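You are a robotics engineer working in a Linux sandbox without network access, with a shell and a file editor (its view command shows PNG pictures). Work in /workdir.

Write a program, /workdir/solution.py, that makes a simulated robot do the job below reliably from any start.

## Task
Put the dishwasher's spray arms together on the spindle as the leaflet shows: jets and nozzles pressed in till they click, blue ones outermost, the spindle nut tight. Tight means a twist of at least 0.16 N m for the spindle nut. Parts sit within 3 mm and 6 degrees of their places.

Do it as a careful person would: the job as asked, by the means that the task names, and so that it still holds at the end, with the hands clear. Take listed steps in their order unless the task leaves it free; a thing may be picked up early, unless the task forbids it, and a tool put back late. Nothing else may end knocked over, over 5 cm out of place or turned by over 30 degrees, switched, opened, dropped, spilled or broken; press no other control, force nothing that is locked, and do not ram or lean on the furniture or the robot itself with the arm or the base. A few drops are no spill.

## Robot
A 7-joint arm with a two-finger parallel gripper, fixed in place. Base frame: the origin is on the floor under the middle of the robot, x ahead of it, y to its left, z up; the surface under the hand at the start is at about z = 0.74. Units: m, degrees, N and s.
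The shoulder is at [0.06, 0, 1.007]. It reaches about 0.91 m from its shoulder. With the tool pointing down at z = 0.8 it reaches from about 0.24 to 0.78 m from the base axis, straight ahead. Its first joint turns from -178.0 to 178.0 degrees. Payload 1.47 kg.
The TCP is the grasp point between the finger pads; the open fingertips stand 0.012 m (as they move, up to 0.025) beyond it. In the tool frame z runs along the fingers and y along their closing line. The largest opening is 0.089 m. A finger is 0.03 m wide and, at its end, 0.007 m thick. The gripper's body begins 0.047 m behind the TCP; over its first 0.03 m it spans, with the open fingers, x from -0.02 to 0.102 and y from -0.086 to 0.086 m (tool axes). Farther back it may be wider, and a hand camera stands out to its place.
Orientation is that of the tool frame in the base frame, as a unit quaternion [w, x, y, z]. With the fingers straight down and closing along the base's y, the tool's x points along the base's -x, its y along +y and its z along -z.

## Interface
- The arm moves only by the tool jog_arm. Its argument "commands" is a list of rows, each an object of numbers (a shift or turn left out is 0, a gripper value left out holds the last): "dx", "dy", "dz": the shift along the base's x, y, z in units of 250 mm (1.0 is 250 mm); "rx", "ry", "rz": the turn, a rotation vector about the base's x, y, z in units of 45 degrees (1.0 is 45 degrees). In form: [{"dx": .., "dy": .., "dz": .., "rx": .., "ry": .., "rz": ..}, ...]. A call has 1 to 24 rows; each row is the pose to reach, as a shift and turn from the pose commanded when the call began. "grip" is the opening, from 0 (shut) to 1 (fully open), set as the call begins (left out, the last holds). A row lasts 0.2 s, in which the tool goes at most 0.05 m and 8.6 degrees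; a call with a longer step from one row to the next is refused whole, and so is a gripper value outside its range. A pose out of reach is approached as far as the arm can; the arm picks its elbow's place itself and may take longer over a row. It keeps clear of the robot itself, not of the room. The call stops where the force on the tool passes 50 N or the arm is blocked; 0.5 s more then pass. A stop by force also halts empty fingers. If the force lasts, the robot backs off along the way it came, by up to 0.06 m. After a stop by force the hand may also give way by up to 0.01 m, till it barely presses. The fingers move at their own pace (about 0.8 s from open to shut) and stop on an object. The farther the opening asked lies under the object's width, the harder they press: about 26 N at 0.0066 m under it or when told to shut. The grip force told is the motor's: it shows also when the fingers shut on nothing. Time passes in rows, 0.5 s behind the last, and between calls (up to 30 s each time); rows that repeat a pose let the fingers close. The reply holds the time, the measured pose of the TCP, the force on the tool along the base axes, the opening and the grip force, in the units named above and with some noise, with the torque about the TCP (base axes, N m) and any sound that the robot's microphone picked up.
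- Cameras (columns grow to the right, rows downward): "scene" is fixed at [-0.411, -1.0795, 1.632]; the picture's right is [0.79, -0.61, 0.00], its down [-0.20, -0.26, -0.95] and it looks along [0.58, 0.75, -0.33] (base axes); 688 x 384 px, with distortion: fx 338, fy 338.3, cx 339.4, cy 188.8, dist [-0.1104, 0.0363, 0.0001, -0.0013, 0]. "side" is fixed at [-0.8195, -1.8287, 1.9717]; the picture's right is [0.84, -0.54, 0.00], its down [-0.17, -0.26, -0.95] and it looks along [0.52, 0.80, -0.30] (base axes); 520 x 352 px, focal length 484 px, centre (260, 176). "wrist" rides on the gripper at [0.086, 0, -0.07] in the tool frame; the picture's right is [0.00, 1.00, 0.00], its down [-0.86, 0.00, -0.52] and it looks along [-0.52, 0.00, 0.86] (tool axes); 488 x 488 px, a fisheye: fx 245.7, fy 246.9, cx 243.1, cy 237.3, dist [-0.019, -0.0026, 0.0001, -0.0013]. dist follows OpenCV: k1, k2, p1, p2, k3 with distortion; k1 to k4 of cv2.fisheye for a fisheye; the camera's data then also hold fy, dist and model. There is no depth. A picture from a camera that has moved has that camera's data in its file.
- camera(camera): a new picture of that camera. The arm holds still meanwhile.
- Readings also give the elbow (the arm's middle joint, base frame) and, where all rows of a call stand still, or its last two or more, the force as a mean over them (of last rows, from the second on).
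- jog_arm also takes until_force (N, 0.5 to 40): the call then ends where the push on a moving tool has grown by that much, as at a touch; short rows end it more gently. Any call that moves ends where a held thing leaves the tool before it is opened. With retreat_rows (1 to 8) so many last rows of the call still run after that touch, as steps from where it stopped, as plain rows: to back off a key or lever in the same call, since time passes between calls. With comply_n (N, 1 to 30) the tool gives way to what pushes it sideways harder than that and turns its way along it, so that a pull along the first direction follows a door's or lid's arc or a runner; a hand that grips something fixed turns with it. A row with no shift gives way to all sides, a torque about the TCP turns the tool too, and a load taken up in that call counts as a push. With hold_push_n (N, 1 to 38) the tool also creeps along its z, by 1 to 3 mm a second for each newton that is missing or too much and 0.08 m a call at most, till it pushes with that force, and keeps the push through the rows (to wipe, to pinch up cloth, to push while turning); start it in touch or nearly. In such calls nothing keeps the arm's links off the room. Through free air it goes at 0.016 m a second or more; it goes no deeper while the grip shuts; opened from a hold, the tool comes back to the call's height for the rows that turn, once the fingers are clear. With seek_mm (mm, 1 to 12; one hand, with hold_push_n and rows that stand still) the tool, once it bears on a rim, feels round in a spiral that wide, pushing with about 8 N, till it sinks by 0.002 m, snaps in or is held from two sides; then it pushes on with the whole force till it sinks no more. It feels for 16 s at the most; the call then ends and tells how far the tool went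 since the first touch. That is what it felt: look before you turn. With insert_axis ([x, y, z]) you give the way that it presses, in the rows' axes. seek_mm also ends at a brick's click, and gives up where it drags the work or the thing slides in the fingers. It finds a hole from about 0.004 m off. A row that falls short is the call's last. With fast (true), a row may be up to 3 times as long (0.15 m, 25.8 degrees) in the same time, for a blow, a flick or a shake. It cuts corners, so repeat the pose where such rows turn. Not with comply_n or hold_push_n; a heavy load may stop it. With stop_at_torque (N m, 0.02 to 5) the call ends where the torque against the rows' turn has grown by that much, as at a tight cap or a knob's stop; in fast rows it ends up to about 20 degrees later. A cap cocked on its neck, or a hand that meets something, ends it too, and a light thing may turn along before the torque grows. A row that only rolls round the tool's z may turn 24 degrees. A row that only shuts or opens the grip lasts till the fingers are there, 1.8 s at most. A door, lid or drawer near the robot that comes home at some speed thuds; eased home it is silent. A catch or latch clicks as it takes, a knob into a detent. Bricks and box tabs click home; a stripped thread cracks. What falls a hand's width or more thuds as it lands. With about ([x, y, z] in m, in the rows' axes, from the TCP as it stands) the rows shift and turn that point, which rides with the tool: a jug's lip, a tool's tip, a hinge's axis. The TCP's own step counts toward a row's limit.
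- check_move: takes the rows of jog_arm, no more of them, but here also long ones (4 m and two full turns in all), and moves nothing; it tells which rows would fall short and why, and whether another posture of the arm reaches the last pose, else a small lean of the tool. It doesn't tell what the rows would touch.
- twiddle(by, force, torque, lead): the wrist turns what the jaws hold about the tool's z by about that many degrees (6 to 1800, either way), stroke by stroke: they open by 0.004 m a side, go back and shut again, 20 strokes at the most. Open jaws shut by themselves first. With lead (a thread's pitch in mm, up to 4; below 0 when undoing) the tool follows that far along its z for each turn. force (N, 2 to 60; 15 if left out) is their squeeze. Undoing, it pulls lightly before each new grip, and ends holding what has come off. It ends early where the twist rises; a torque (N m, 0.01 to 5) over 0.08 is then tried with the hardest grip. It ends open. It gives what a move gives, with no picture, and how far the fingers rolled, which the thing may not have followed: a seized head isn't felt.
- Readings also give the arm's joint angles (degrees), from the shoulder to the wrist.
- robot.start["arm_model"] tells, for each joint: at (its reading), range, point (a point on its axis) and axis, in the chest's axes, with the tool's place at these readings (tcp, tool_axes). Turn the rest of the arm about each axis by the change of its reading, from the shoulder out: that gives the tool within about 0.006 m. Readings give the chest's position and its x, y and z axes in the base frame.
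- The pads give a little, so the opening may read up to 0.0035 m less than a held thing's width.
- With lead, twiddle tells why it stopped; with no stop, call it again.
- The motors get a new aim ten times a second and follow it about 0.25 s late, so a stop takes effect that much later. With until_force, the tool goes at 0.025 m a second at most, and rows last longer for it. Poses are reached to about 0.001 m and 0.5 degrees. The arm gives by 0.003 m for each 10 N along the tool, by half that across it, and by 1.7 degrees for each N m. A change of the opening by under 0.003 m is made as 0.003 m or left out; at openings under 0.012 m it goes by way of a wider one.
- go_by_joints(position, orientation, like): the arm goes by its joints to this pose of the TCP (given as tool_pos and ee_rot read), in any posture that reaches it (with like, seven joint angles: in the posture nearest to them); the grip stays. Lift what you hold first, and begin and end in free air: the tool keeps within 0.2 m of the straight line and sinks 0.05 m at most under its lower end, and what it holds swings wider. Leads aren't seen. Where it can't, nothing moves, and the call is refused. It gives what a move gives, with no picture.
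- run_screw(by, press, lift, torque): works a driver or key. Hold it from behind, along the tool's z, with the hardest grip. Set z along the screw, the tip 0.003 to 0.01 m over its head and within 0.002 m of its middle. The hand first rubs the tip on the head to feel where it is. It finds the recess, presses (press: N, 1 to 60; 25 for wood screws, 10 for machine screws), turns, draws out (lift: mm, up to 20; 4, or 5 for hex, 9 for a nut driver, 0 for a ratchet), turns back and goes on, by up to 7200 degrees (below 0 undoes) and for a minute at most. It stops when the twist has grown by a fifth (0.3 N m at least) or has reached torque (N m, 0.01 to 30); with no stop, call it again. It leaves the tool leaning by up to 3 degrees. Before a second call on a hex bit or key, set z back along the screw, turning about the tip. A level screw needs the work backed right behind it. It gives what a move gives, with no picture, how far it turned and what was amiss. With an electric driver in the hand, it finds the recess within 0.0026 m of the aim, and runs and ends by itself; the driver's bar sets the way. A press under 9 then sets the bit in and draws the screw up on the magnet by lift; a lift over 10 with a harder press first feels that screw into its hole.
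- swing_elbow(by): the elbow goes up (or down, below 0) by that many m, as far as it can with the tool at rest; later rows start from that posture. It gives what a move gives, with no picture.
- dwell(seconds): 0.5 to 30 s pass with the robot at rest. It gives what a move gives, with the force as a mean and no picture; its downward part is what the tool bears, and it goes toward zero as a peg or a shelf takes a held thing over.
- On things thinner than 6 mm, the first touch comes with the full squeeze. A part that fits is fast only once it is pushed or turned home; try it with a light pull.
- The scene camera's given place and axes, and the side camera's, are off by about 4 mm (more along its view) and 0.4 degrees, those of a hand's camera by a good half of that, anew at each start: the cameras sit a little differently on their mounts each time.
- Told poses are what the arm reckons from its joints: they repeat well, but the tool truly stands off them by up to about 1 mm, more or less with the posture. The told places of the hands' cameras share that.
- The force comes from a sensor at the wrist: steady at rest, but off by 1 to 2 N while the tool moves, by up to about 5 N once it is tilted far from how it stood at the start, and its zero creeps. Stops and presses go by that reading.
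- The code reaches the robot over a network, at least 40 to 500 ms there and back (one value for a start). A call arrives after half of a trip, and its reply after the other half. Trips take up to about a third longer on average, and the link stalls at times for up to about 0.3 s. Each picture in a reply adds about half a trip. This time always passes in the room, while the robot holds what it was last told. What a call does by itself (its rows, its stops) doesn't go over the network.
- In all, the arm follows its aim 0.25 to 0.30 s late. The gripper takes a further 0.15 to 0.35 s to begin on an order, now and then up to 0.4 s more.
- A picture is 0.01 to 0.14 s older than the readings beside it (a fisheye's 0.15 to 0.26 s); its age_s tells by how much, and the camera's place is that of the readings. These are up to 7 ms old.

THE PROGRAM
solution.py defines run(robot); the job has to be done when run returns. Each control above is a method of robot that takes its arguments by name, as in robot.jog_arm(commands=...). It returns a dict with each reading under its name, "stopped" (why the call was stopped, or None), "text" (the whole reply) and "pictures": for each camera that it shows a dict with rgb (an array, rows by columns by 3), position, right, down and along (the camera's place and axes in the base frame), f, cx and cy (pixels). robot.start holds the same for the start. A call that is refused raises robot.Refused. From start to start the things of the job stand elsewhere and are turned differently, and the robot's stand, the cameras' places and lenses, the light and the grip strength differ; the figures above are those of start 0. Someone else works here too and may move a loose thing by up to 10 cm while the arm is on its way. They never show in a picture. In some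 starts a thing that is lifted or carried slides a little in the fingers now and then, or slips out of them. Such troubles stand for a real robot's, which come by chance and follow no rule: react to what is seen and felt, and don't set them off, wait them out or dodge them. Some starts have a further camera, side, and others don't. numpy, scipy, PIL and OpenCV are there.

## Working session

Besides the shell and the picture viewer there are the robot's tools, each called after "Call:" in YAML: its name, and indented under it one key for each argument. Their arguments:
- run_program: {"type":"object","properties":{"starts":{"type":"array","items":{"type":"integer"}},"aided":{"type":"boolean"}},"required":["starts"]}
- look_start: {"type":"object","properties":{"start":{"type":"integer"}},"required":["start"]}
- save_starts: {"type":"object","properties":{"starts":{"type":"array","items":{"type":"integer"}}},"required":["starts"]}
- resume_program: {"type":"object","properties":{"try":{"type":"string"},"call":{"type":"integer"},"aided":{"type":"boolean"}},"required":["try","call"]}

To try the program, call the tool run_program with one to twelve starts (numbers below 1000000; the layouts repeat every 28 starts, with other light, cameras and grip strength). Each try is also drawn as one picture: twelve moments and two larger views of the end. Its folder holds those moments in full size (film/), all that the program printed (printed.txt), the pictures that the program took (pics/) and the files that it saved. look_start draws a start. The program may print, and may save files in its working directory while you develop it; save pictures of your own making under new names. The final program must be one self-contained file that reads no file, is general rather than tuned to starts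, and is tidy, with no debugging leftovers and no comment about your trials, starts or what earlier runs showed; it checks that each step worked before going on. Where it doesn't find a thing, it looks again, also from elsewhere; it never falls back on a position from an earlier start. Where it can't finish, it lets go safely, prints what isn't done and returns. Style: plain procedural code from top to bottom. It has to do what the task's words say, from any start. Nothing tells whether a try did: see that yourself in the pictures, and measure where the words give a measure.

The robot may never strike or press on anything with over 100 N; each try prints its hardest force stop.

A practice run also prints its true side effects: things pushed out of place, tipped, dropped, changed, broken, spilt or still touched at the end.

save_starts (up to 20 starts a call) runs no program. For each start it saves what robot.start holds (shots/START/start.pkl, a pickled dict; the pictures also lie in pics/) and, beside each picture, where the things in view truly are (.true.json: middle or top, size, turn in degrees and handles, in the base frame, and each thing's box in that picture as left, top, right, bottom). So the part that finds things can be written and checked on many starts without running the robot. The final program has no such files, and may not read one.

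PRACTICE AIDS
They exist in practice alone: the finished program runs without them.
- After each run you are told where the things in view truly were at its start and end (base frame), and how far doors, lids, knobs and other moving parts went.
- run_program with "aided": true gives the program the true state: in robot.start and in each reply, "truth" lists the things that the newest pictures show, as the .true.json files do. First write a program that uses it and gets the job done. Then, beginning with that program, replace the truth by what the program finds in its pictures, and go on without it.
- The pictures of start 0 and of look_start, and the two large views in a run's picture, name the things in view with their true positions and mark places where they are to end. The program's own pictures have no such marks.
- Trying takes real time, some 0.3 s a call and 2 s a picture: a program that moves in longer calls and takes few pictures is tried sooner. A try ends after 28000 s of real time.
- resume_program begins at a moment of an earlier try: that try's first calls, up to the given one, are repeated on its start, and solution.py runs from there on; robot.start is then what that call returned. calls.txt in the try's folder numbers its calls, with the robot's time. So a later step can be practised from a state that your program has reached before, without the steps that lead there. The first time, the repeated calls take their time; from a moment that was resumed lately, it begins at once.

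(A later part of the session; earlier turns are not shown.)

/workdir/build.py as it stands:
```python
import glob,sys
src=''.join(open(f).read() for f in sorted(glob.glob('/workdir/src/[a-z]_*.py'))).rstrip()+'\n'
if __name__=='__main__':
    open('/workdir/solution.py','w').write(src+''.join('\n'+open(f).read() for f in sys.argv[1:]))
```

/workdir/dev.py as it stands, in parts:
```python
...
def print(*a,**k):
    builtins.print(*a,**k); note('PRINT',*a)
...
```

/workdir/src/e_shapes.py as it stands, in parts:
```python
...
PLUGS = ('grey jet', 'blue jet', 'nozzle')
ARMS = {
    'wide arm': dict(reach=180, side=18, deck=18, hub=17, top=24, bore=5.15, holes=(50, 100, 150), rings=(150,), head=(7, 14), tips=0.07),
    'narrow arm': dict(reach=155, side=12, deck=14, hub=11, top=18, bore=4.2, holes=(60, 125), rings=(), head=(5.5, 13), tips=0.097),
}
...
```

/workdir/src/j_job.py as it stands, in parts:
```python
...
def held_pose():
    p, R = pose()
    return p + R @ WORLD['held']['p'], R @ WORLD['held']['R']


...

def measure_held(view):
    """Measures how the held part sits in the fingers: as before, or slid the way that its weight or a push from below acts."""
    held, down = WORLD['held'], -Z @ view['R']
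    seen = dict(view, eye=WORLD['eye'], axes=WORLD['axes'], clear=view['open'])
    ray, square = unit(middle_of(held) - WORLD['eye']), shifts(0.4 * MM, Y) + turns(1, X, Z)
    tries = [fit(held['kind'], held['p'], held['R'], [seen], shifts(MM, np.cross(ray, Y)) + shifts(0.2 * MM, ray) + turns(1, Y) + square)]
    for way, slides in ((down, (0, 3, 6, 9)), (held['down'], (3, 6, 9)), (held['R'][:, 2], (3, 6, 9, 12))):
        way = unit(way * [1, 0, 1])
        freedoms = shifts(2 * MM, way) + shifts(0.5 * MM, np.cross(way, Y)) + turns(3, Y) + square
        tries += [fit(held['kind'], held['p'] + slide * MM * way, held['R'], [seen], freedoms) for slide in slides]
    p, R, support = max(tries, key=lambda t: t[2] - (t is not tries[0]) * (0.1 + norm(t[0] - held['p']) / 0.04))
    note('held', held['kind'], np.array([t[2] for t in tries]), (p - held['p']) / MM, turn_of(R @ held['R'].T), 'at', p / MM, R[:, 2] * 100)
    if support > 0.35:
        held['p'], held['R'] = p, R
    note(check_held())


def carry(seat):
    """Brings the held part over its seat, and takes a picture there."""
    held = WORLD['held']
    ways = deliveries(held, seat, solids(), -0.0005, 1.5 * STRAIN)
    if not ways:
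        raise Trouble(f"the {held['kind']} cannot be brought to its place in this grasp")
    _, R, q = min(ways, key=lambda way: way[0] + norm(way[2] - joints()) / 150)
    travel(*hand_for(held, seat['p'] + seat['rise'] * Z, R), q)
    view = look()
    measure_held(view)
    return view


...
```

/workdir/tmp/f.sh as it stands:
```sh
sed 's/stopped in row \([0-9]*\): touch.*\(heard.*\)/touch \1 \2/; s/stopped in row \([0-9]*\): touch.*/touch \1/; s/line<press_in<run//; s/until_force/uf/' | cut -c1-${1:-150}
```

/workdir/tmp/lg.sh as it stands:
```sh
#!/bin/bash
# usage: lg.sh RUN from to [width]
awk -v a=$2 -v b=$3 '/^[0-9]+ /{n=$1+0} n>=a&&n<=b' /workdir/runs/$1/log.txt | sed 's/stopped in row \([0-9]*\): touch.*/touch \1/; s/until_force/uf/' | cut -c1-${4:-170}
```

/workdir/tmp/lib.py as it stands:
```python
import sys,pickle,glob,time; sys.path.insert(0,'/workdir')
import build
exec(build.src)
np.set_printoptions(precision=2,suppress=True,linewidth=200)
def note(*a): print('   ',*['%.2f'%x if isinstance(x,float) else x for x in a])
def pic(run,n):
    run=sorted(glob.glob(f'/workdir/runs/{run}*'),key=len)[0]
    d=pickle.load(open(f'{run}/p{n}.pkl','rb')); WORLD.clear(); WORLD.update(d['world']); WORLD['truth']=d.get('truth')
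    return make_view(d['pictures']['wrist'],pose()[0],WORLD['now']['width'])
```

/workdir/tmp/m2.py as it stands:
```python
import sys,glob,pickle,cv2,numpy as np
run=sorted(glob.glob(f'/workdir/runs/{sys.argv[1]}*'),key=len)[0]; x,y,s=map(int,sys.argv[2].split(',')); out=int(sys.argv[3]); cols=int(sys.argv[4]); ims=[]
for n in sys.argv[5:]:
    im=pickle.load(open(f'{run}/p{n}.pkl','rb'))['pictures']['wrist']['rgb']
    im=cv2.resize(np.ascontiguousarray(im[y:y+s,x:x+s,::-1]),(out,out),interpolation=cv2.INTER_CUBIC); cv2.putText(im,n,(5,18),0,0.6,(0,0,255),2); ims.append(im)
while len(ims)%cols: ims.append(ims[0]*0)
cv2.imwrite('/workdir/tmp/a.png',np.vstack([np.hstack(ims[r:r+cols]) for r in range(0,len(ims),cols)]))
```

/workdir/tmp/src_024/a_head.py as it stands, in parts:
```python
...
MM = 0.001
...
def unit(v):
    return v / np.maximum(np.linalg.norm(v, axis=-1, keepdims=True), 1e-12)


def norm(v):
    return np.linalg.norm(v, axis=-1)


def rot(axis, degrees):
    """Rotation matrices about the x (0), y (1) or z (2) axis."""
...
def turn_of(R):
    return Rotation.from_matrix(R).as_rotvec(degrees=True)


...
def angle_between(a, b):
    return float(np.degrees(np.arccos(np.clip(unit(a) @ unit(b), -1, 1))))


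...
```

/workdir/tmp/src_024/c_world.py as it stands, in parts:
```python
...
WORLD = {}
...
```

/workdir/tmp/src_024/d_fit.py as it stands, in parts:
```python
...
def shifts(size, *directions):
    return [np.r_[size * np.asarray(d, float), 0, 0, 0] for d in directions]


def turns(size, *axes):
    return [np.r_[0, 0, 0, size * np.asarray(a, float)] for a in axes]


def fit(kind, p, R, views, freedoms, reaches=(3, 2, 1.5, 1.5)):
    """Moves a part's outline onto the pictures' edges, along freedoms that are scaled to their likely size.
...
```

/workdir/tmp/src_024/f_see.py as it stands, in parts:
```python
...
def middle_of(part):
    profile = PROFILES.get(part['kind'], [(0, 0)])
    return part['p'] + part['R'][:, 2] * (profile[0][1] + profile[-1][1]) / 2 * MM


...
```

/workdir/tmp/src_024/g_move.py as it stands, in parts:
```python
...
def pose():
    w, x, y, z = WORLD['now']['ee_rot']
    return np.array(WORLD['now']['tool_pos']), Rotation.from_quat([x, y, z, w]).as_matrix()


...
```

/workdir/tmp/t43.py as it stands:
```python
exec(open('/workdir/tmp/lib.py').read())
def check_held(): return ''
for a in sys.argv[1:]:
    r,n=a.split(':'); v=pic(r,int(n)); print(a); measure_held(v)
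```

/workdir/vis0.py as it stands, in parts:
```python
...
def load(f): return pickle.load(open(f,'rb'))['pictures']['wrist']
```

```bash
cd /workdir && for s in 13 15 17 18 19 20 21 24 25 26; do echo "== $s"; grep -B3 -A0 "PUSH" runs/025_start$s/log.txt | grep "TRIAL\|PUSH\|tip" | cut -c1-120 | paste - - - ; grep "push_home.*until_force\|proud\|PRINT\|LOW" runs/025_start$s/log.txt | bash tmp/f.sh 150; done
```

```text
== 13
    tip [-1.65 -2.71 -5.29]	    TRIAL 0.12 4 0.30 6 [ 3.72 -0.51] 10.40 9.30 8.76 2.23 False	    PUSH False -1.78
    proud grey jet 0.19 [ 0.03 -0.31 -0.52]
    proud grey jet 0.16 [ 0.2  -0.12  0.43]
    proud grey jet 0.18 [-0.19 -0.51 -1.98]
    proud grey jet 0.13 [-0.27  0.02  2.16]
    proud grey jet 0.43 [ 0.02 -0.11  4.32]
    proud grey jet 0.39 [ 0.54 -0.03  3.15]
    LOW
286 500s line<push_home<trials {'uf': 22} [720.1   2.1 858.1] e[ 1.4 -0.8  5.6] F[-0.8, -0.2, 6.9] w0.0  
287 504s line<push_home<trials {'uf': 30} [725.9  -1.1 856.1] e[ 7.2 -4.  48.6] F[-2.1, 0.0, 8.0] w0.0 touch 17
288 509s line<push_home<trials {'uf': 37} [733.4  -5.9 856. ] e[ 7.5 -4.8 44.9] F[-2.1, -0.5, 9.0] w0.0 touch 20
    proud nozzle 0.18 [0.26 0.06 1.61]
    PRINT the nozzle does not click
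== 15
    tip [-0.08  0.71 -4.04]	    TRIAL 0.12 -4 0.30 3 [-4.43 -0.32] 12.01 11.19 10.79 4.98 False	    PUSH False 1.78
    proud grey jet 0.22 [ 0.11 -0.15 -0.17]
    proud grey jet 0.14 [0.11 0.17 4.84]
    proud grey jet 0.16 [0.45 0.07 0.75]
    proud grey jet 0.15 [0.45 0.09 2.65]
    proud grey jet 0.40 [ 0.27 -0.1   2.29]
    proud grey jet 0.47 [0.17 0.06 4.75]
    PRINT a pose is out of reach
== 17
    tip [-1.44 -0.01 -1.64]	    TRIAL 0.12 4 0.30 6 [ 2.9  -1.43] 10.72 9.77 9.00 5.62 False	    PUSH False 6.01
    tip [ 1.23  0.4  -7.65]	    TRIAL -0.12 0 0 3 [3.5  0.78] -2.64 - - - False	    PUSH False -6.73
    PRINT ring: the ring is no longer where it was
    proud grey jet 0.21 [ 0.11 -0.18 -0.31]
    proud grey jet 0.15 [-0.24  0.05  7.14]
    proud grey jet 0.15 [-0.24  0.19  0.48]
    proud grey jet 0.16 [ 0.12 -0.25  0.97]
    proud grey jet 0.41 [0.02 0.35 1.8 ]
    proud grey jet 0.43 [0.04 0.16 4.06]
315 616s line<push_home<trials {'uf': 22} [723.7   3.8 871.1] e[ 6.3 -0.9 24.8] F[-0.8, 0.1, 5.1] w0.0 touch 24 heard: snap']
    LOW
450 894s line<push_home<trials {'uf': 22} [ 590.2 -220.6  873.9] e[ 4.6 -5.1 22.3] F[-0.2, 0.3, 4.8] w0.0 touch 24
451 899s line<push_home<trials {'uf': 30} [ 598.9 -225.   873.6] e[ 8.7 -4.4 44.7] F[-0.4, -0.1, 6.2] w0.0 touch 17
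452 904s line<push_home<trials {'uf': 37} [ 611.3 -230.4  872.7] e[12.4 -5.4 44.1] F[0.0, -0.5, 6.7] w0.0 touch 21
    proud nozzle 0.41 [0.35 0.44 0.6 ]
    PRINT the nozzle does not click
== 18
    tip [ 4.83  4.24 -2.43]	    TRIAL 0.12 4 0.30 6 [5.06 1.35] 7.69 6.89 6.30 5.66 False	    PUSH False 5.26
    PRINT wide arm: there is no clear way
    PRINT wide arm: there is no clear way
    proud grey jet 0.16 [ 0.03 -0.06  2.42]
    proud grey jet 0.14 [ 0.27 -0.02  0.28]
    proud grey jet 0.14 [0.37 0.11 0.77]
    proud grey jet 0.14 [ 0.21 -0.03  0.29]
    proud grey jet 0.39 [0.11 0.   2.47]
    proud grey jet 0.40 [ 0.02 -0.01  2.38]
410 940s line<push_home<trials {'uf': 22} [712.    9.  880.9] e[ 5.9 -1.8 37.6] F[0.1, -0.2, 5.1] w0.0 touch 18
411 945s line<push_home<trials {'uf': 30} [721.1   5.6 879.3] e[ 9.1 -3.4 43.4] F[0.4, -0.5, 7.2] w0.0 touch 19
412 951s line<push_home<trials {'uf': 37} [725.2  10.9 848.5] e[ 4.1  5.3 14.2] F[-0.7, 4.5, 21.9] w0.0  
    proud nozzle 0.18 [0.06 0.36 7.87]
    PRINT the nozzle does not click
    LOW
    PRINT the nozzle is no longer where it was
== 19
    tip [-1.68 -1.   -6.36]	    TRIAL 0.12 4 0.30 6 [3.48 1.06] 8.96 8.76 8.09 3.75 False	    PUSH True -1.81
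    PRINT ring: the ring is no longer where it was
    proud grey jet 0.20 [-0.18 -0.12 -0.4 ]
    proud grey jet 0.14 [-0.14 -0.24  2.79]
    proud grey jet 0.13 [0.15 0.21 0.94]
    proud grey jet 0.14 [ 0.08 -0.36  1.37]
    proud grey jet 0.43 [0.15 0.08 3.01]
    proud grey jet 0.39 [0.02 0.3  3.34]
    LOW
    LOW
    LOW
== 20
    tip [-1.53 -0.32 -4.22]	    TRIAL 0.12 4 1.00 6 [ 1.46 -0.82] 8.13 7.07 6.49 2.60 False	    PUSH False -2.21
    PRINT ring: the ring is no longer where it was
    proud grey jet 0.22 [-0.13 -0.43  1.59]
    proud grey jet 0.16 [-0.09 -0.13  2.63]
    proud grey jet 0.19 [0.26 0.09 0.68]
    proud grey jet 0.15 [0.39 0.09 2.64]
    proud grey jet 0.39 [0.31 0.06 3.06]
    proud grey jet 0.45 [0.07 0.16 4.06]
319 582s line<push_home<trials {'uf': 22} [727.7 101.  871.6] e[ 3.3 -0.9 22.1] F[-1.1, -0.3, 5.5] w0.0 touch 24 heard: snap']
    PRINT the narrow arm could not be taken
== 21
    tip [-1.14 -0.79 -5.42]	    TRIAL 0.12 -4 0.30 3 [-4.54  0.2 ] 10.12 9.23 8.38 4.36 False	    PUSH True -1.00
    tip [-3.33  0.64  0.23]	    TRIAL -0.12 4 0.30 3 [ 2.   -1.19] 11.57 10.21 9.73 6.63 False	    PUSH False -4.12
    PRINT ring: the ring is no longer where it was
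    proud grey jet 0.24 [ 0.09 -0.25 -0.47]
    proud grey jet 0.17 [0.31 0.24 2.4 ]
    proud grey jet 0.14 [-0.22  0.37  1.18]
    proud grey jet 0.13 [-0.34  0.21  3.79]
    proud grey jet 0.41 [0.13 0.1  3.14]
    proud grey jet 0.39 [-0.07 -0.1   2.81]
    LOW
508 893s line<push_home<trials {'uf': 22} [ 569.6 -255.1  874.1] e[ 5.4 -5.8 21.9] F[0.0, -0.3, 4.6] w0.0 touch 24
509 897s line<push_home<trials {'uf': 30} [ 578.3 -263.5  871.9] e[ 8.7 -8.4 42.8] F[-0.7, -0.4, 6.5] w0.0 touch 18
510 902s line<push_home<trials {'uf': 37} [ 588.4 -270.4  870.4] e[10.1 -6.9 43.5] F[-0.5, 0.5, 7.9] w0.0 touch 21
    proud nozzle 0.42 [-0.5  -0.62 -0.11]
    PRINT the nozzle does not click
== 24
    tip [-4.14 -0.09 -9.23]	    TRIAL 0.12 -4 1.00 6 [2.72 3.04] 1.51 - - - False	    PUSH False -0.08
    PRINT wide arm: there is no clear way
    proud grey jet 0.23 [-0.19 -0.14 -0.49]
    proud grey jet 0.17 [ 0.21 -0.39  0.88]
    proud grey jet 0.15 [ 0.11 -0.16  1.99]
    proud grey jet 0.16 [-0.46 -0.13  2.51]
    proud grey jet 0.43 [-0.19 -0.16  3.68]
    proud grey jet 0.40 [ 0.3  -0.04  2.99]
    PRINT spacer: the spacer is no longer where it was
    proud grey jet 0.17 [-0.32  0.03  2.19]
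    proud grey jet 0.17 [0.07 0.07 2.4 ]
    proud grey jet 0.17 [-0.46  0.15  0.04]
    proud grey jet 0.15 [-0.39 -0.21  0.38]
    proud grey jet 0.47 [ 0.49 -0.04  2.73]
    proud grey jet 0.40 [-0.32  0.08  4.15]
326 692s line<push_home<trials {'uf': 22} [712.4 -42.  873.5] e[ 6.4 -2.5 29.7] F[0.0, -0.2, 4.6] w0.0 touch 21
327 697s line<push_home<trials {'uf': 30} [721.1 -47.1 871.6] e[ 8.7 -5.1 43.1] F[-0.5, -1.2, 6.4] w0.0 touch 18
328 702s line<push_home<trials {'uf': 37} [730.  -52.3 869.8] e[ 8.9 -5.2 43.2] F[-1.3, -0.5, 8.8] w0.0 touch 21
    proud nozzle 0.44 [-0.23  0.05  3.28]
    PRINT the nozzle does not click
    PRINT the narrow arm could not be taken
== 25
    tip [ 1.18  0.22 -3.82]	    TRIAL 0.12 4 0.30 6 [2.72 1.2 ] 11.72 11.42 11.33 5.84 False	    PUSH False 2.10
    proud grey jet 0.20 [-0.08 -0.04 -0.19]
    proud grey jet 0.15 [-0.08 -0.27  0.39]
    proud grey jet 0.16 [-0.31  0.35  0.9 ]
    proud grey jet 0.14 [-0.01 -0.2   0.75]
    proud grey jet 0.39 [0.43 0.   7.93]
    proud grey jet 0.33 [ 0.12 -0.07  8.09]
    PRINT narrow arm: the hand met something on its way down to the narrow arm
299 624s line<push_home<trials {'uf': 22} [747.3  30.8 872. ] e[ 3.1 -3.2 28.1] F[-1.4, -0.2, 6.5] w0.0 touch 22 heard: snap']
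    LOW
    LOW
== 26
    tip [-1.04 -1.92 -4.27]	    TRIAL -0.12 4 1.00 6 [ 1.41 -0.23] 12.81 11.86 11.32 6.98 False	    PUSH True 1.90
    proud grey jet 0.22 [-0.02 -0.17 -0.31]
    proud grey jet 0.20 [ 0.16 -0.35  0.74]
    proud grey jet 0.14 [-0.18  0.16  0.42]
    proud grey jet 0.16 [ 0.04 -0.31  1.15]
    proud grey jet 0.42 [ 0.18 -0.07  2.23]
    proud grey jet 0.36 [ 0.06 -0.35  1.92]
    PRINT the narrow arm is not to be seen on the spindle
    LOW
```

```bash
cd /workdir && bash tmp/lg.sh 025_start21 496 514 220 | grep -v "held nozzle\|true-est"; python3 tmp/m2.py 025_start21 140,150,200 400 3 491 495 497 506 513 514 2>&1 | tail -1
```

```text
496 PIC look<trials<_run cpu 92
    arm narrow arm 0.56 [-0.54  0.63  1.3 ] 48.27 [6.18 0.2 ]
    tip [-3.33  0.64  0.23]
    TRIAL -0.12 4 0.30 3 [ 2.   -1.19] 11.57 10.21 9.73 6.63 False
497 874s line<trials<_run {'uf': 19} [ 558.5 -267.1  850.8] e[ 1.4 -3.  28.9] F[-0.7, -1.0, 6.5] w14.8 touch 15
    PUSH False -4.12
498 876s line<trials<_run  [ 558.3 -264.5  861.4] e[-0.3  0.5 -3.3] F[0.1, -0.1, -0.2] w14.8  
499 877s line<trials<_run  [ 558.1 -264.4  864.1] e[-0.5  0.6 -0.6] F[0.2, -0.1, -0.7] w14.8  
500 878s grip<let_go<trials  [ 558.2 -264.4  864.1] e[-0.4  0.6 -0.6] F[0.1, -0.1, -0.6] w23.7  
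501 879s line<trials<_run  [ 558.8 -264.8  894.4] e[ 0.2  0.2 -0.3] F[-0.2, -0.2, -0.6] w23.7  
502 880s grip<push_home<trials  [ 558.7 -264.8  894.3] e[ 0.1  0.2 -0.4] F[0.0, -0.1, -0.4] w0.0  
503 881s line<travel<push_home  [ 558.7 -264.8  899.6] e[ 0.   0.  -0.4] F[0.1, -0.2, -0.6] w0.0  
504 885s by_joints<travel<push_home  [ 564.9 -251.2 1059.4] e[ 0.4 -0.2 -0.6] F[0.2, -0.2, -0.2] w0.0   q[-26.  16.  -4.  82.   6.  81.  -0.]
505 886s line<travel<push_home  [ 564.1 -250.8  920.7] e[-0.4  0.2 -0.5] F[0.2, -0.2, -0.1] w0.0  
506 PIC look<push_home<trials cpu 92
    arm narrow arm 0.73 [-0.27  0.05  0.14] 47.40 [0.03 0.15]
507 888s line<push_home<trials  [ 564.  -249.   897.4] e[-0.2  0.3  0.2] F[0.1, -0.2, -0.1] w0.0  
508 893s line<push_home<trials {'uf': 22} [ 569.6 -255.1  874.1] e[ 5.4 -5.8 21.9] F[0.0, -0.3, 4.6] w0.0 touch 24
509 897s line<push_home<trials {'uf': 30} [ 578.3 -263.5  871.9] e[ 8.7 -8.4 42.8] F[-0.7, -0.4, 6.5] w0.0 touch 18
510 902s line<push_home<trials {'uf': 37} [ 588.4 -270.4  870.4] e[10.1 -6.9 43.5] F[-0.5, 0.5, 7.9] w0.0 touch 21
511 904s line<push_home<trials  [ 586.5 -269.3  882.9] e[-1.9  1.1 -6.6] F[0.3, -0.2, -0.3] w0.0  
512 905s line<push_home<trials  [ 589.2 -270.   889.5] e[0.8 0.4 0. ] F[0.4, -0.2, -0.4] w0.0  
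513 906s line<push_home<trials  [ 564.4 -249.   922. ] e[ 0.2  0.3 -0.2] F[0.4, 0.0, -0.4] w0.0  
514 PIC look<push_home<trials cpu 92
    arm narrow arm 0.25 [0.27 0.83 0.18] 48.41 [ 0.42 -0.09]
    arm narrow arm 0.64 [-0.43  0.47  0.44] 62.67 [-0.05  0.11]
    proud nozzle 0.42 [-0.5  -0.62 -0.11]
    PRINT the nozzle does not click
FileNotFoundError: [Errno 2] No such file or directory: '/workdir/runs/025_start21/p495.pkl'
```

```bash
cd /workdir && python3 tmp/m2.py 025_start21 140,150,200 400 3 491 494 496 506 514; grep -B1 -A1 "push_home.*until_force" runs/023*/log.txt | grep until_force | bash tmp/f.sh 170 | cut -c6-; python3 - <<'E'
import pickle
d=pickle.load(open('/workdir/runs/025_start21/p514.pkl','rb'))
for t in d['truth']:
    if 'nozzle' in t['name'] or 'narrow' in t['name']: print(t)
E
```

```text
023_start10/log.txt:363 761s line<push_home<press_in {'uf': 22} [722.6 102.  868.1] e[ 3.4 -1.1 14.4] F[-0.4, -2.5, 16.4] w0.0  ['heard: snap']
023_start10/log.txt:449 935s line<push_home<press_in {'uf': 22} [ 591.4 -121.4  871.6] e[ 4.4 -5.1 20. ] F[-0.7, -1.6, 5.8] w0.0 touch 24 heard: snap']
023_start6/log.txt:547 934s line<push_home<press_in {'uf': 22} [592.7  80.7 859.5] e[ 1.5 -0.4  5.1] F[-0.9, -1.7, 7.7] w0.0  
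023_start6/log.txt:548 938s line<push_home<press_in {'uf': 30} [599.6  76.4 859.1] e[ 8.4 -4.7 49.7] F[-1.3, -2.1, 7.6] w0.0 touch 15
023_start6/log.txt:549 942s line<push_home<press_in {'uf': 37} [611.1  71.1 858.5] e[11.5 -5.3 44.4] F[-0.3, -2.2, 7.4] w0.0 touch 18
{'name': 'narrow rinse arm', 'centre': [0.65, -0.154, 0.842], 'size': [0.31, 0.026, 0.018], 'yaw': -117.0, 'tilt': 0, 'foot_top_z': [0.832, 0.852]}
{'name': 'brass rinse nozzle', 'centre': [0.589, -0.264, 0.853], 'size': [0.015, 0.015, 0.023], 'yaw': -116.0, 'tilt': 78, 'foot_top_z': [0.84, 0.865]}
{'name': 'brass rinse nozzle', 'centre': [0.578, -0.108, 0.747], 'size': [0.015, 0.015, 0.023], 'yaw': 93.0, 'tilt': 90, 'foot_top_z': [0.74, 0.755]}
{'name': 'brass rinse nozzle', 'centre': [0.707, -0.044, 0.85], 'size': [0.015, 0.015, 0.023], 'yaw': 120.0, 'tilt': 1, 'foot_top_z': [0.839, 0.862]}
{'name': 'brass rinse nozzle', 'centre': [0.67, 0.051, 0.747], 'size': [0.015, 0.015, 0.023], 'yaw': 67.0, 'tilt': 90, 'foot_top_z': [0.74, 0.755]}
```

View /workdir/tmp/a.png

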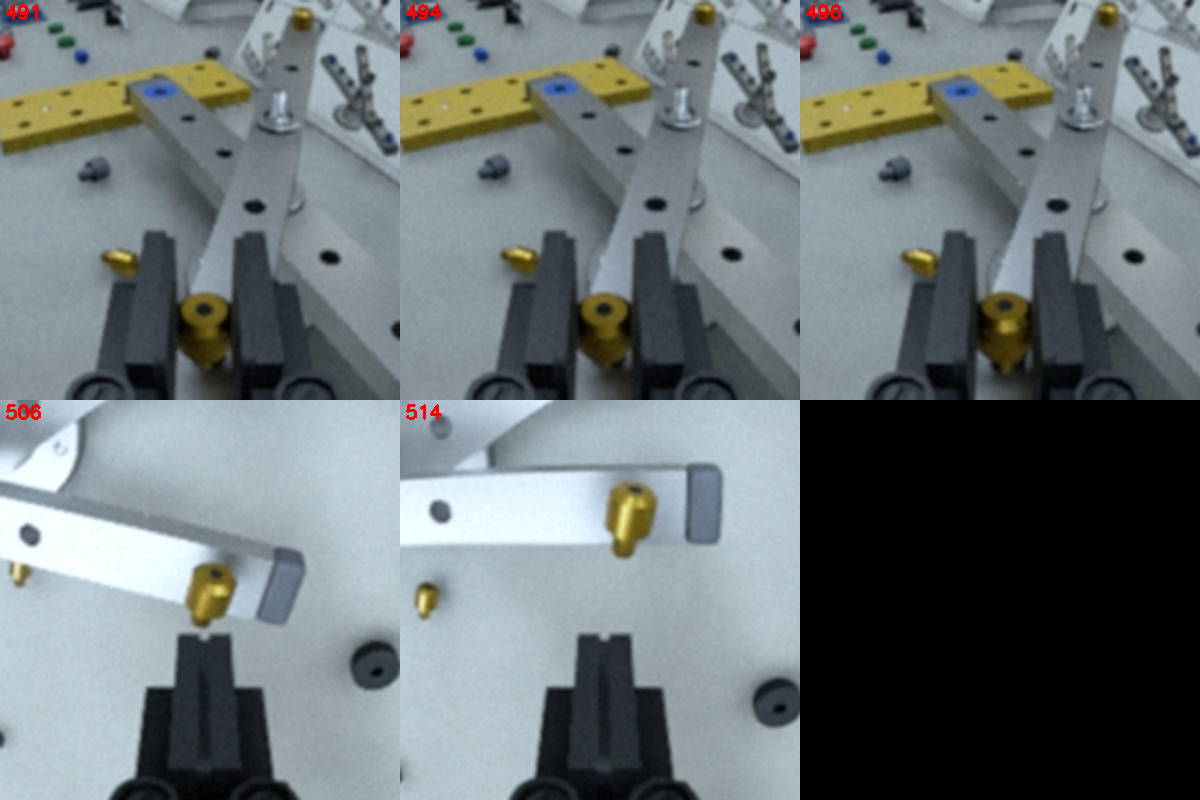

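```bash
cd /workdir && bash tmp/lg.sh 025_start13 264 292 200 | grep -v "true-est"; bash tmp/lg.sh 025_start24 305 332 200 | grep -v "true-est"
```

```text
264 451s line<trials<_run  [712.4  19.  885.2] e[-1.4  1.  -1.6] F[-2.0, 1.3, -0.1] w14.9  
265 452s line<trials<_run  [714.4  18.  886.9] e[0.6 0.  0.1] F[-2.2, 1.7, -0.3] w14.9  
266 PIC look<trials<_run cpu 58
    held nozzle [0.82 0.83 0.4  0.4  0.39 0.32 0.27 0.23 0.33 0.35 0.19 0.21] [-0.06 -0.05 -0.07] [ 0.   -0.45  0.13] at [-15.88   0.08  21.03] [99.9  -0.65 -4.52]
    arm narrow arm 0.75 [ 0.02 -0.16  0.13] 56.39 [-0.02  0.03]
267 454s line<trials<_run  [717.3  21.6 879.5] e[ 0.2 -0.1  0. ] F[-2.2, 1.9, -0.4] w14.9  
268 456s line<trials<_run {'uf': 6} [717.8  21.6 862.3] e[ 0.7 -0.1 17.9] F[-1.7, 1.6, 1.5] w14.9 touch 9
269 PIC look<trials<_run cpu 58
    held nozzle [0.8  0.81 0.44 0.34 0.36 0.39 0.28 0.26 0.36 0.25 0.23 0.24] [-0.02  0.02 -0.03] [-0.   -0.24 -0.06] at [-15.9    0.11  20.99] [99.91 -0.76 -4.11]
    arm narrow arm 0.84 [-0.9  -0.65  1.41] 55.82 [-5.81 -0.29]
    tip [ 4.07 -0.06  0.76]
270 458s push_down<trials<_run {'hold_push_n': 5, 'insert_axis': [0, 0, -1]} [717.8  21.6 861.2] e F[-2.3, 1.8, 3.6] w14.9  
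271 460s push_down<trials<_run {'hold_push_n': 5, 'insert_axis': [0, 0, -1]} [716.6  21.3 860.8] e F[0.0, 3.9, 5.0] w14.9  
272 PIC look<trials<_run cpu 58
    held nozzle [0.79 0.8  0.45 0.44 0.39 0.35 0.3  0.25 0.38 0.24 0.22 0.22] [-0.01 -0.05 -0.03] [ 0.01 -0.22  0.19] at [-15.91   0.05  20.96] [99.93 -0.42 -3.72]
    arm narrow arm 0.86 [-0.58 -0.94  1.44] 56.31 [-6.48 -0.17]
    tip [3.53 0.03 0.63]
273 477s trials<_run<run {'hold_push_n': 8, 'seek_mm': 3, 'insert_axis': [0, 0, -1]} [713.7  16.2 855. ] e F[1.6, 6.3, 7.6] w14.9  ['the tool went since the first touch: [-0.003, -0.0049, -0.0057]']
274 PIC look<trials<_run cpu 59
    held nozzle [0.4  0.47 0.43 0.31 0.31 0.48 0.3  0.23 0.48 0.37 0.16 0.2 ] [-0.38 -0.45 -0.41] [-0.    0.19 -0.02] at [-16.3   -0.4   20.55] [99.92 -0.47 -4.05]
    arm narrow arm 0.85 [-0.63 -1.28  1.63] 57.61 [-6.88 -0.64]
    tip [-1.65 -2.71 -5.29]
    TRIAL 0.12 4 0.30 6 [ 3.72 -0.51] 10.40 9.30 8.76 2.23 False
275 481s line<trials<_run {'uf': 19} [716.6  12.7 850.5] e[ 2.9 -3.5 35.5] F[-3.0, 1.6, 6.9] w14.9 touch 14
    PUSH False -1.78
276 483s line<trials<_run  [714.6  17.7 859.7] e[-0.3  0.  -4.5] F[-2.3, 1.0, 0.1] w14.9  
277 484s line<trials<_run  [714.8  18.  864.8] e[-0.1  0.3  0.6] F[-2.3, 1.6, 0.0] w14.9  
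278 485s grip<let_go<trials  [714.9  18.  865. ] e[-0.   0.3  0.8] F[-2.1, 1.6, 0.3] w23.5  
279 486s line<trials<_run  [714.7  18.5 894.9] e[-0.2  0.8  0.7] F[-1.8, 1.3, 0.4] w23.5  ['heard: thud']
280 487s grip<push_home<trials  [715.2  17.8 895. ] e[0.3 0.1 0.8] F[-2.5, 1.4, -0.1] w0.0  
281 489s line<travel<push_home  [715.4  18.  900.9] e[0.2 0.2 0.9] F[-2.0, 1.4, 0.5] w0.0  
282 491s by_joints<travel<push_home  [ 665.3    1.  1059.9] e[ 0.2 -0.2 -0.1] F[-0.1, -0.2, 0.3] w0.0   q[-0. 32.  4. 57. -6. 94. 32.]
283 493s line<travel<push_home  [721.5   1.3 919.4] e[0.  0.  0.2] F[-0.4, 0.2, 0.8] w0.0  
284 PIC look<push_home<trials cpu 59
    arm narrow arm 0.76 [-0.6   0.04  0.23] 57.51 [ 0.06 -0.34]
285 494s line<push_home<trials  [718.5   2.8 897.7] e[-0.2 -0.1  0.2] F[0.0, 0.5, 0.8] w0.0  
286 500s line<push_home<trials {'uf': 22} [720.1   2.1 858.1] e[ 1.4 -0.8  5.6] F[-0.8, -0.2, 6.9] w0.0  
287 504s line<push_home<trials {'uf': 30} [725.9  -1.1 856.1] e[ 7.2 -4.  48.6] F[-2.1, 0.0, 8.0] w0.0 touch 17
288 509s line<push_home<trials {'uf': 37} [733.4  -5.9 856. ] e[ 7.5 -4.8 44.9] F[-2.1, -0.5, 9.0] w0.0 touch 20
289 510s line<push_home<trials  [732.6  -5.5 868.3] e[-0.8  0.4 -6.8] F[-0.4, 0.0, 0.7] w0.0  
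290 512s line<push_home<trials  [733.1  -6.  875.2] e[-0.3 -0.1  0.1] F[0.0, 0.4, 0.6] w0.0  
291 513s line<push_home<trials  [718.5   3.4 922.6] e[-0.2  0.5  0.1] F[-0.4, 0.8, 0.5] w0.0  
292 PIC look<push_home<trials cpu 59
    arm narrow arm 0.29 [-0.67 -0.43  0.16] 53.46 [-0.85 -0.05]
    arm narrow arm 0.80 [-0.38 -0.41  0.15] 49.59 [0.04 0.02]
    proud nozzle 0.18 [0.26 0.06 1.61]
    PRINT the nozzle does not click
305 PIC look<trials<_run cpu 88
    held nozzle [0.38 0.41 0.37 0.33 0.32 0.37 0.28 0.23 0.31 0.36 0.32 0.25] [ 0.03 -0.05  0.01] [ 0.01  0.34 -0.43] at [-14.32  -0.19  24.66] [99.79 -6.05 -2.29]
    arm narrow arm 0.89 [ 0.17 -0.21  0.97] 67.22 [-5.65 -0.04]
    tip [-5.3  -0.49 -9.67]
306 659s trials<_run<run {'hold_push_n': 8, 'seek_mm': 3, 'insert_axis': [0, 0, -1]} [698.3 -18.  847.3] e F[2.2, 2.2, 8.7] w14.9  ['out of reach, approached as far as the arm can: row 2 (row 2: the a
307 PIC look<trials<_run cpu 88
    held nozzle [0.38 0.39 0.32 0.26 0.25 0.45 0.31 0.25 0.44 0.37 0.25 0.27] [0.27 0.07 0.29] [-0.01 -0.18  0.07] at [-14.05  -0.12  24.95] [99.8  -5.92 -1.97]
    arm narrow arm 0.84 [ 0.25 -0.5   1.39] 66.45 [-6.14 -1.29]
    tip [-4.79  2.23 -9.7 ]
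    TRIAL 0.12 -4 1.00 6 [2.6 2.6] 0.82 0.27 -0.19 -0.91 False
308 661s line<trials<_run  [696.9 -20.1 878. ] e[-1.4 -2.1 -5.3] F[0.1, -0.3, -0.3] w14.9  
309 663s line<trials<_run  [698.2 -18.2 883.5] e[-0.1 -0.2  0.2] F[0.4, -0.4, -0.1] w14.9  
310 PIC look<trials<_run cpu 89
    held nozzle [0.42 0.44 0.29 0.35 0.3  0.36 0.3  0.15 0.33 0.38 0.26 0.23] [0.03 0.04 0.03] [-0.01 -0.05 -0.17] at [-14.02  -0.08  24.98] [99.79 -6.22 -1.88]
    arm narrow arm 0.80 [ 0.72  0.05 -0.11] 66.21 [0.11 0.08]
311 664s line<trials<_run  [701.  -18.8 875.4] e[0.1 0.2 0.1] F[0.4, -0.5, 0.3] w14.9  
312 668s line<trials<_run {'uf': 6} [701.4 -19.1 850.2] e[ 0.5 -0.1  9.9] F[0.2, -0.3, 2.4] w14.9 touch 12
313 PIC look<trials<_run cpu 89
    held nozzle [0.47 0.45 0.24 0.3  0.31 0.37 0.29 0.26 0.28 0.33 0.25 0.27] [-0.16  0.06 -0.16] [-0.01 -0.16 -0.25] at [-14.18  -0.02  24.82] [99.77 -6.66 -1.59]
    arm narrow arm 0.79 [ 0.13 -0.45  1.13] 65.95 [-5.16 -0.26]
    tip [-4.14 -0.09 -9.23]
    TRIAL 0.12 -4 1.00 6 [2.72 3.04] 1.51 - - - False
314 672s line<trials<_run {'uf': 19} [701.  -18.7 847.9] e[-0.4  0.4 37.7] F[0.1, 0.6, 5.8] w14.9 touch 12
    PUSH False -0.08
315 673s line<trials<_run  [701.9 -17.2 858.1] e[ 0.  -0.6 -3.6] F[0.3, -0.1, 0.1] w14.9  
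316 674s line<trials<_run  [702.6 -16.3 862.8] e[0.7 0.3 1.1] F[0.3, -0.1, 0.1] w14.9  
317 676s grip<let_go<trials  [702.6 -16.3 862.7] e[0.7 0.3 1. ] F[0.3, -0.2, 0.2] w23.5  
318 677s line<trials<_run  [702.1 -16.  892.4] e[0.2 0.6 0.7] F[0.5, -0.3, 0.1] w23.5  
319 679s grip<push_home<trials  [702.1 -16.  892.5] e[0.2 0.6 0.8] F[0.6, -0.2, 0.3] w0.0  
320 680s line<travel<push_home  [702.3 -16.2 940.8] e[ 0.2 -0.2  0.8] F[0.2, -0.3, 0.2] w0.0  
321 682s by_joints<travel<push_home  [687.6 -64.8 908.5] e[0.3 0.4 0.4] F[0.2, -0.3, 0.2] w0.0   q[ 14.  56. -12.  51. -30.  95.  74.]
322 684s by_joints<travel<push_home  [703.1 -37.6 940.2] e[0.2 0.3 0.2] F[0.0, -0.3, 0.3] w0.0   q[-2. 39.  1. 65. -6. 78. 30.]
323 685s line<travel<push_home  [702.7 -37.9 919.6] e[-0.2  0.   0.4] F[-0.1, -0.2, 0.2] w0.0  
324 PIC look<push_home<trials cpu 89
    arm narrow arm 0.82 [-0.03 -0.51  0.34] 64.42 [-3.94  0.33]
325 687s line<push_home<trials  [705.5 -39.5 888.2] e[-0.5  0.  -0.6] F[0.2, -0.2, 0.2] w0.0  
326 692s line<push_home<trials {'uf': 22} [712.4 -42.  873.5] e[ 6.4 -2.5 29.7] F[0.0, -0.2, 4.6] w0.0 touch 21
327 697s line<push_home<trials {'uf': 30} [721.1 -47.1 871.6] e[ 8.7 -5.1 43.1] F[-0.5, -1.2, 6.4] w0.0 touch 18
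328 702s line<push_home<trials {'uf': 37} [730.  -52.3 869.8] e[ 8.9 -5.2 43.2] F[-1.3, -0.5, 8.8] w0.0 touch 21
329 704s line<push_home<trials  [728.8 -51.4 882.7] e[-1.2  0.9 -6.2] F[-0.1, -0.2, 0.2] w0.0  
330 705s line<push_home<trials  [729.8 -52.4 889.1] e[-0.2 -0.1  0.2] F[-0.1, -0.1, 0.2] w0.0  
331 706s line<push_home<trials  [705.7 -39.5 913.6] e[-0.3  0.  -0.2] F[0.0, -0.3, -0.1] w0.0  
332 PIC look<push_home<trials cpu 90
    arm narrow arm 0.25 [-0.26 -0.44  0.15] 68.53 [-2.28  0.06]
    arm narrow arm 0.62 [-0.68 -0.46  0.23] 53.14 [-4.05  0.15]
    proud nozzle 0.44 [-0.23  0.05  3.28]
    PRINT the nozzle does not click
```

```bash
cd /workdir && python3 - <<'E'
p='src/j_job.py'; s=open(p).read()
old=s[s.index("def measure_held(view):"):s.index("def carry(seat):")]
new='''def measure_held(view):
    """Measures how the held part sits in the fingers: as before, slid by its weight or by a push, or swung between the pads."""
    held = WORLD['held']
    kind, p, R = held['kind'], held['p'], held['R']
    seen = dict(view, eye=WORLD['eye'], axes=WORLD['axes'], clear=view['open'])
    ray, square = unit(middle_of(held) - WORLD['eye']), shifts(0.4 * MM, Y) + turns(1, X, Z)
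    tries = [fit(kind, p, R, [seen], shifts(MM, np.cross(ray, Y)) + shifts(0.2 * MM, ray) + turns(1, Y) + square)]
    for way, slides in ((-Z @ view['R'], (0, 3, 6, 9)), (held['down'], (3, 6, 9)), (R[:, 2], (3, 6, 9, 12))):
        way = unit(way * [1, 0, 1])
        freedoms = shifts(2 * MM, way) + shifts(0.5 * MM, np.cross(way, Y)) + turns(3, Y) + square
        tries += [fit(kind, p + slide * MM * way, R, [seen], freedoms) for slide in slides]
    for turn in rot(1, (12, -12, 24, -24, 36, -36, 50, -50)) if kind in PLUGS else ():
        freedoms = shifts(1.5 * MM, np.cross(ray, Y)) + shifts(0.5 * MM, ray) + turns(5, Y) + square
        tries.append(fit(kind, p + 0.006 * (R - turn @ R)[:, 2], turn @ R, [seen], freedoms))
    p, R, support = max(tries, key=lambda t: t[2] - (t is not tries[0]) * (0.1 + norm(t[0] - held['p']) / 0.04))
    note('held', held['kind'], np.array([t[2] for t in tries]), (p - held['p']) / MM, turn_of(R @ held['R'].T), 'at', p / MM, R[:, 2] * 100)
    if support > 0.35:
        held['p'], held['R'] = p, R
    note(check_held())
    return support


'''
open(p,'w').write(s.replace(old,new))
E
sed -i 's/^def check_held.*//' tmp/t43.py; cat >> tmp/lib.py <<'E'
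_NAMES={'ring':'bearing ring','spacer':'spacer sleeve','nut':'spindle nut','grey jet':'grey wash jet','blue jet':'blue drive jet','nozzle':'brass rinse nozzle','wide arm':'wide wash arm','narrow arm':'narrow rinse arm'}
def check_held():
    h=WORLD['held']; p,R=held_pose(); c=middle_of(dict(h,p=p,R=R))+(R[:,2]*ARMS[h['kind']]['top']/2*MM if h['kind'] in ARMS else 0)
    T=[t for t in WORLD['truth'] or [] if t['name']==_NAMES[h['kind']]]
    if not T: return 'no truth'
    t=min(T,key=lambda t:norm(c-t['centre'])); return f"true-est (tool) {np.round((t['centre']-c)@pose()[1]/MM,1)} tilt true {t['tilt']} est {angle_between(R[:,2],Z):.1f}"
E
python3 tmp/t43.py 025_start21:494 025_start21:496 025_start13:274 025_start24:305 025_start24:313 024_start4:499; python3 tmp/m2.py 025_start13 200,260,90 400 3 272 274; cp tmp/a.png tmp/b.png;  python3 tmp/m2.py 025_start24 200,260,90 400 3 305 313; python3 -c "
import cv2,numpy as np
cv2.imwrite('tmp/a.png',np.hstack([cv2.imread('tmp/b.png')[:,:800],cv2.imread('tmp/a.png')[:,:800]]))"
```

```text
025_start21:494
    held nozzle [0.59 0.62 0.26 0.24 0.33 0.33 0.25 0.43 0.39 0.43 0.34 0.29 0.62 0.59 0.29 0.39 0.24 0.33 0.32 0.28] [-0.03  0.09 -0.02] [-0.01 -0.39 -0.14] at [-16.09  -0.09  17.43] [99.81  0.47 -6.09]
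    true-est (tool) [-2.9 -0.7  1.6] tilt true 2 est 1.2
025_start21:496
    held nozzle [0.38 0.67 0.44 0.37 0.37 0.45 0.32 0.25 0.42 0.25 0.33 0.22 0.45 0.64 0.34 0.53 0.36 0.36 0.24 0.26] [-0.72  0.08  0.07] [ 0.   -7.28  0.22] at [-16.8   -0.01  17.5 ] [99.78  0.85  6.61]
    true-est (tool) [-1.1 -0.7 -0.5] tilt true 6 est 5.6
025_start13:274
    held nozzle [0.4  0.47 0.43 0.31 0.31 0.48 0.3  0.23 0.48 0.37 0.16 0.2  0.48 0.7  0.33 0.71 0.35 0.43 0.33 0.45] [ 0.51 -0.33 -1.12] [ -0.1  -12.85   1.26] at [-15.41  -0.28  19.84] [98.24  1.78 18.59]
    true-est (tool) [ 1.1  0.7 -1.5] tilt true 10 est 11.3
025_start24:305
    held nozzle [0.38 0.41 0.37 0.33 0.32 0.37 0.28 0.23 0.31 0.36 0.32 0.25 0.36 0.46 0.31 0.49 0.29 0.65 0.27 0.3 ] [ 0.58  0.26 -3.92] [ -0.19 -35.82   0.62] at [-13.77   0.13  20.72] [82.   -4.18 57.08]
    true-est (tool) [ 8.7 -0.2 -6.8] tilt true 27 est 30.1
025_start24:313
    held nozzle [0.47 0.45 0.24 0.3  0.31 0.37 0.29 0.26 0.28 0.33 0.25 0.27 0.41 0.5  0.35 0.53 0.29 0.48 0.33 0.41] [-0.16  0.06 -0.16] [-0.01 -0.16 -0.25] at [-14.18  -0.02  24.82] [99.77 -6.66 -1.59]
    true-est (tool) [  8.4  -0.3 -11.2] tilt true 30 est 5.7
024_start4:499
    held nozzle [0.75 0.75 0.44 0.38 0.34 0.36 0.36 0.19 0.34 0.21 0.26 0.35 0.74 0.57 0.49 0.61 0.36 0.44 0.48 0.83] [-0.    0.01  0.  ] [-0.   -0.11 -0.  ] at [-16.18   0.04  21.97] [97.7  -1.16 21.3 ]
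    true-est (tool) [ 3.8 -0.1 -4.7] tilt true 2 est 0.8
```

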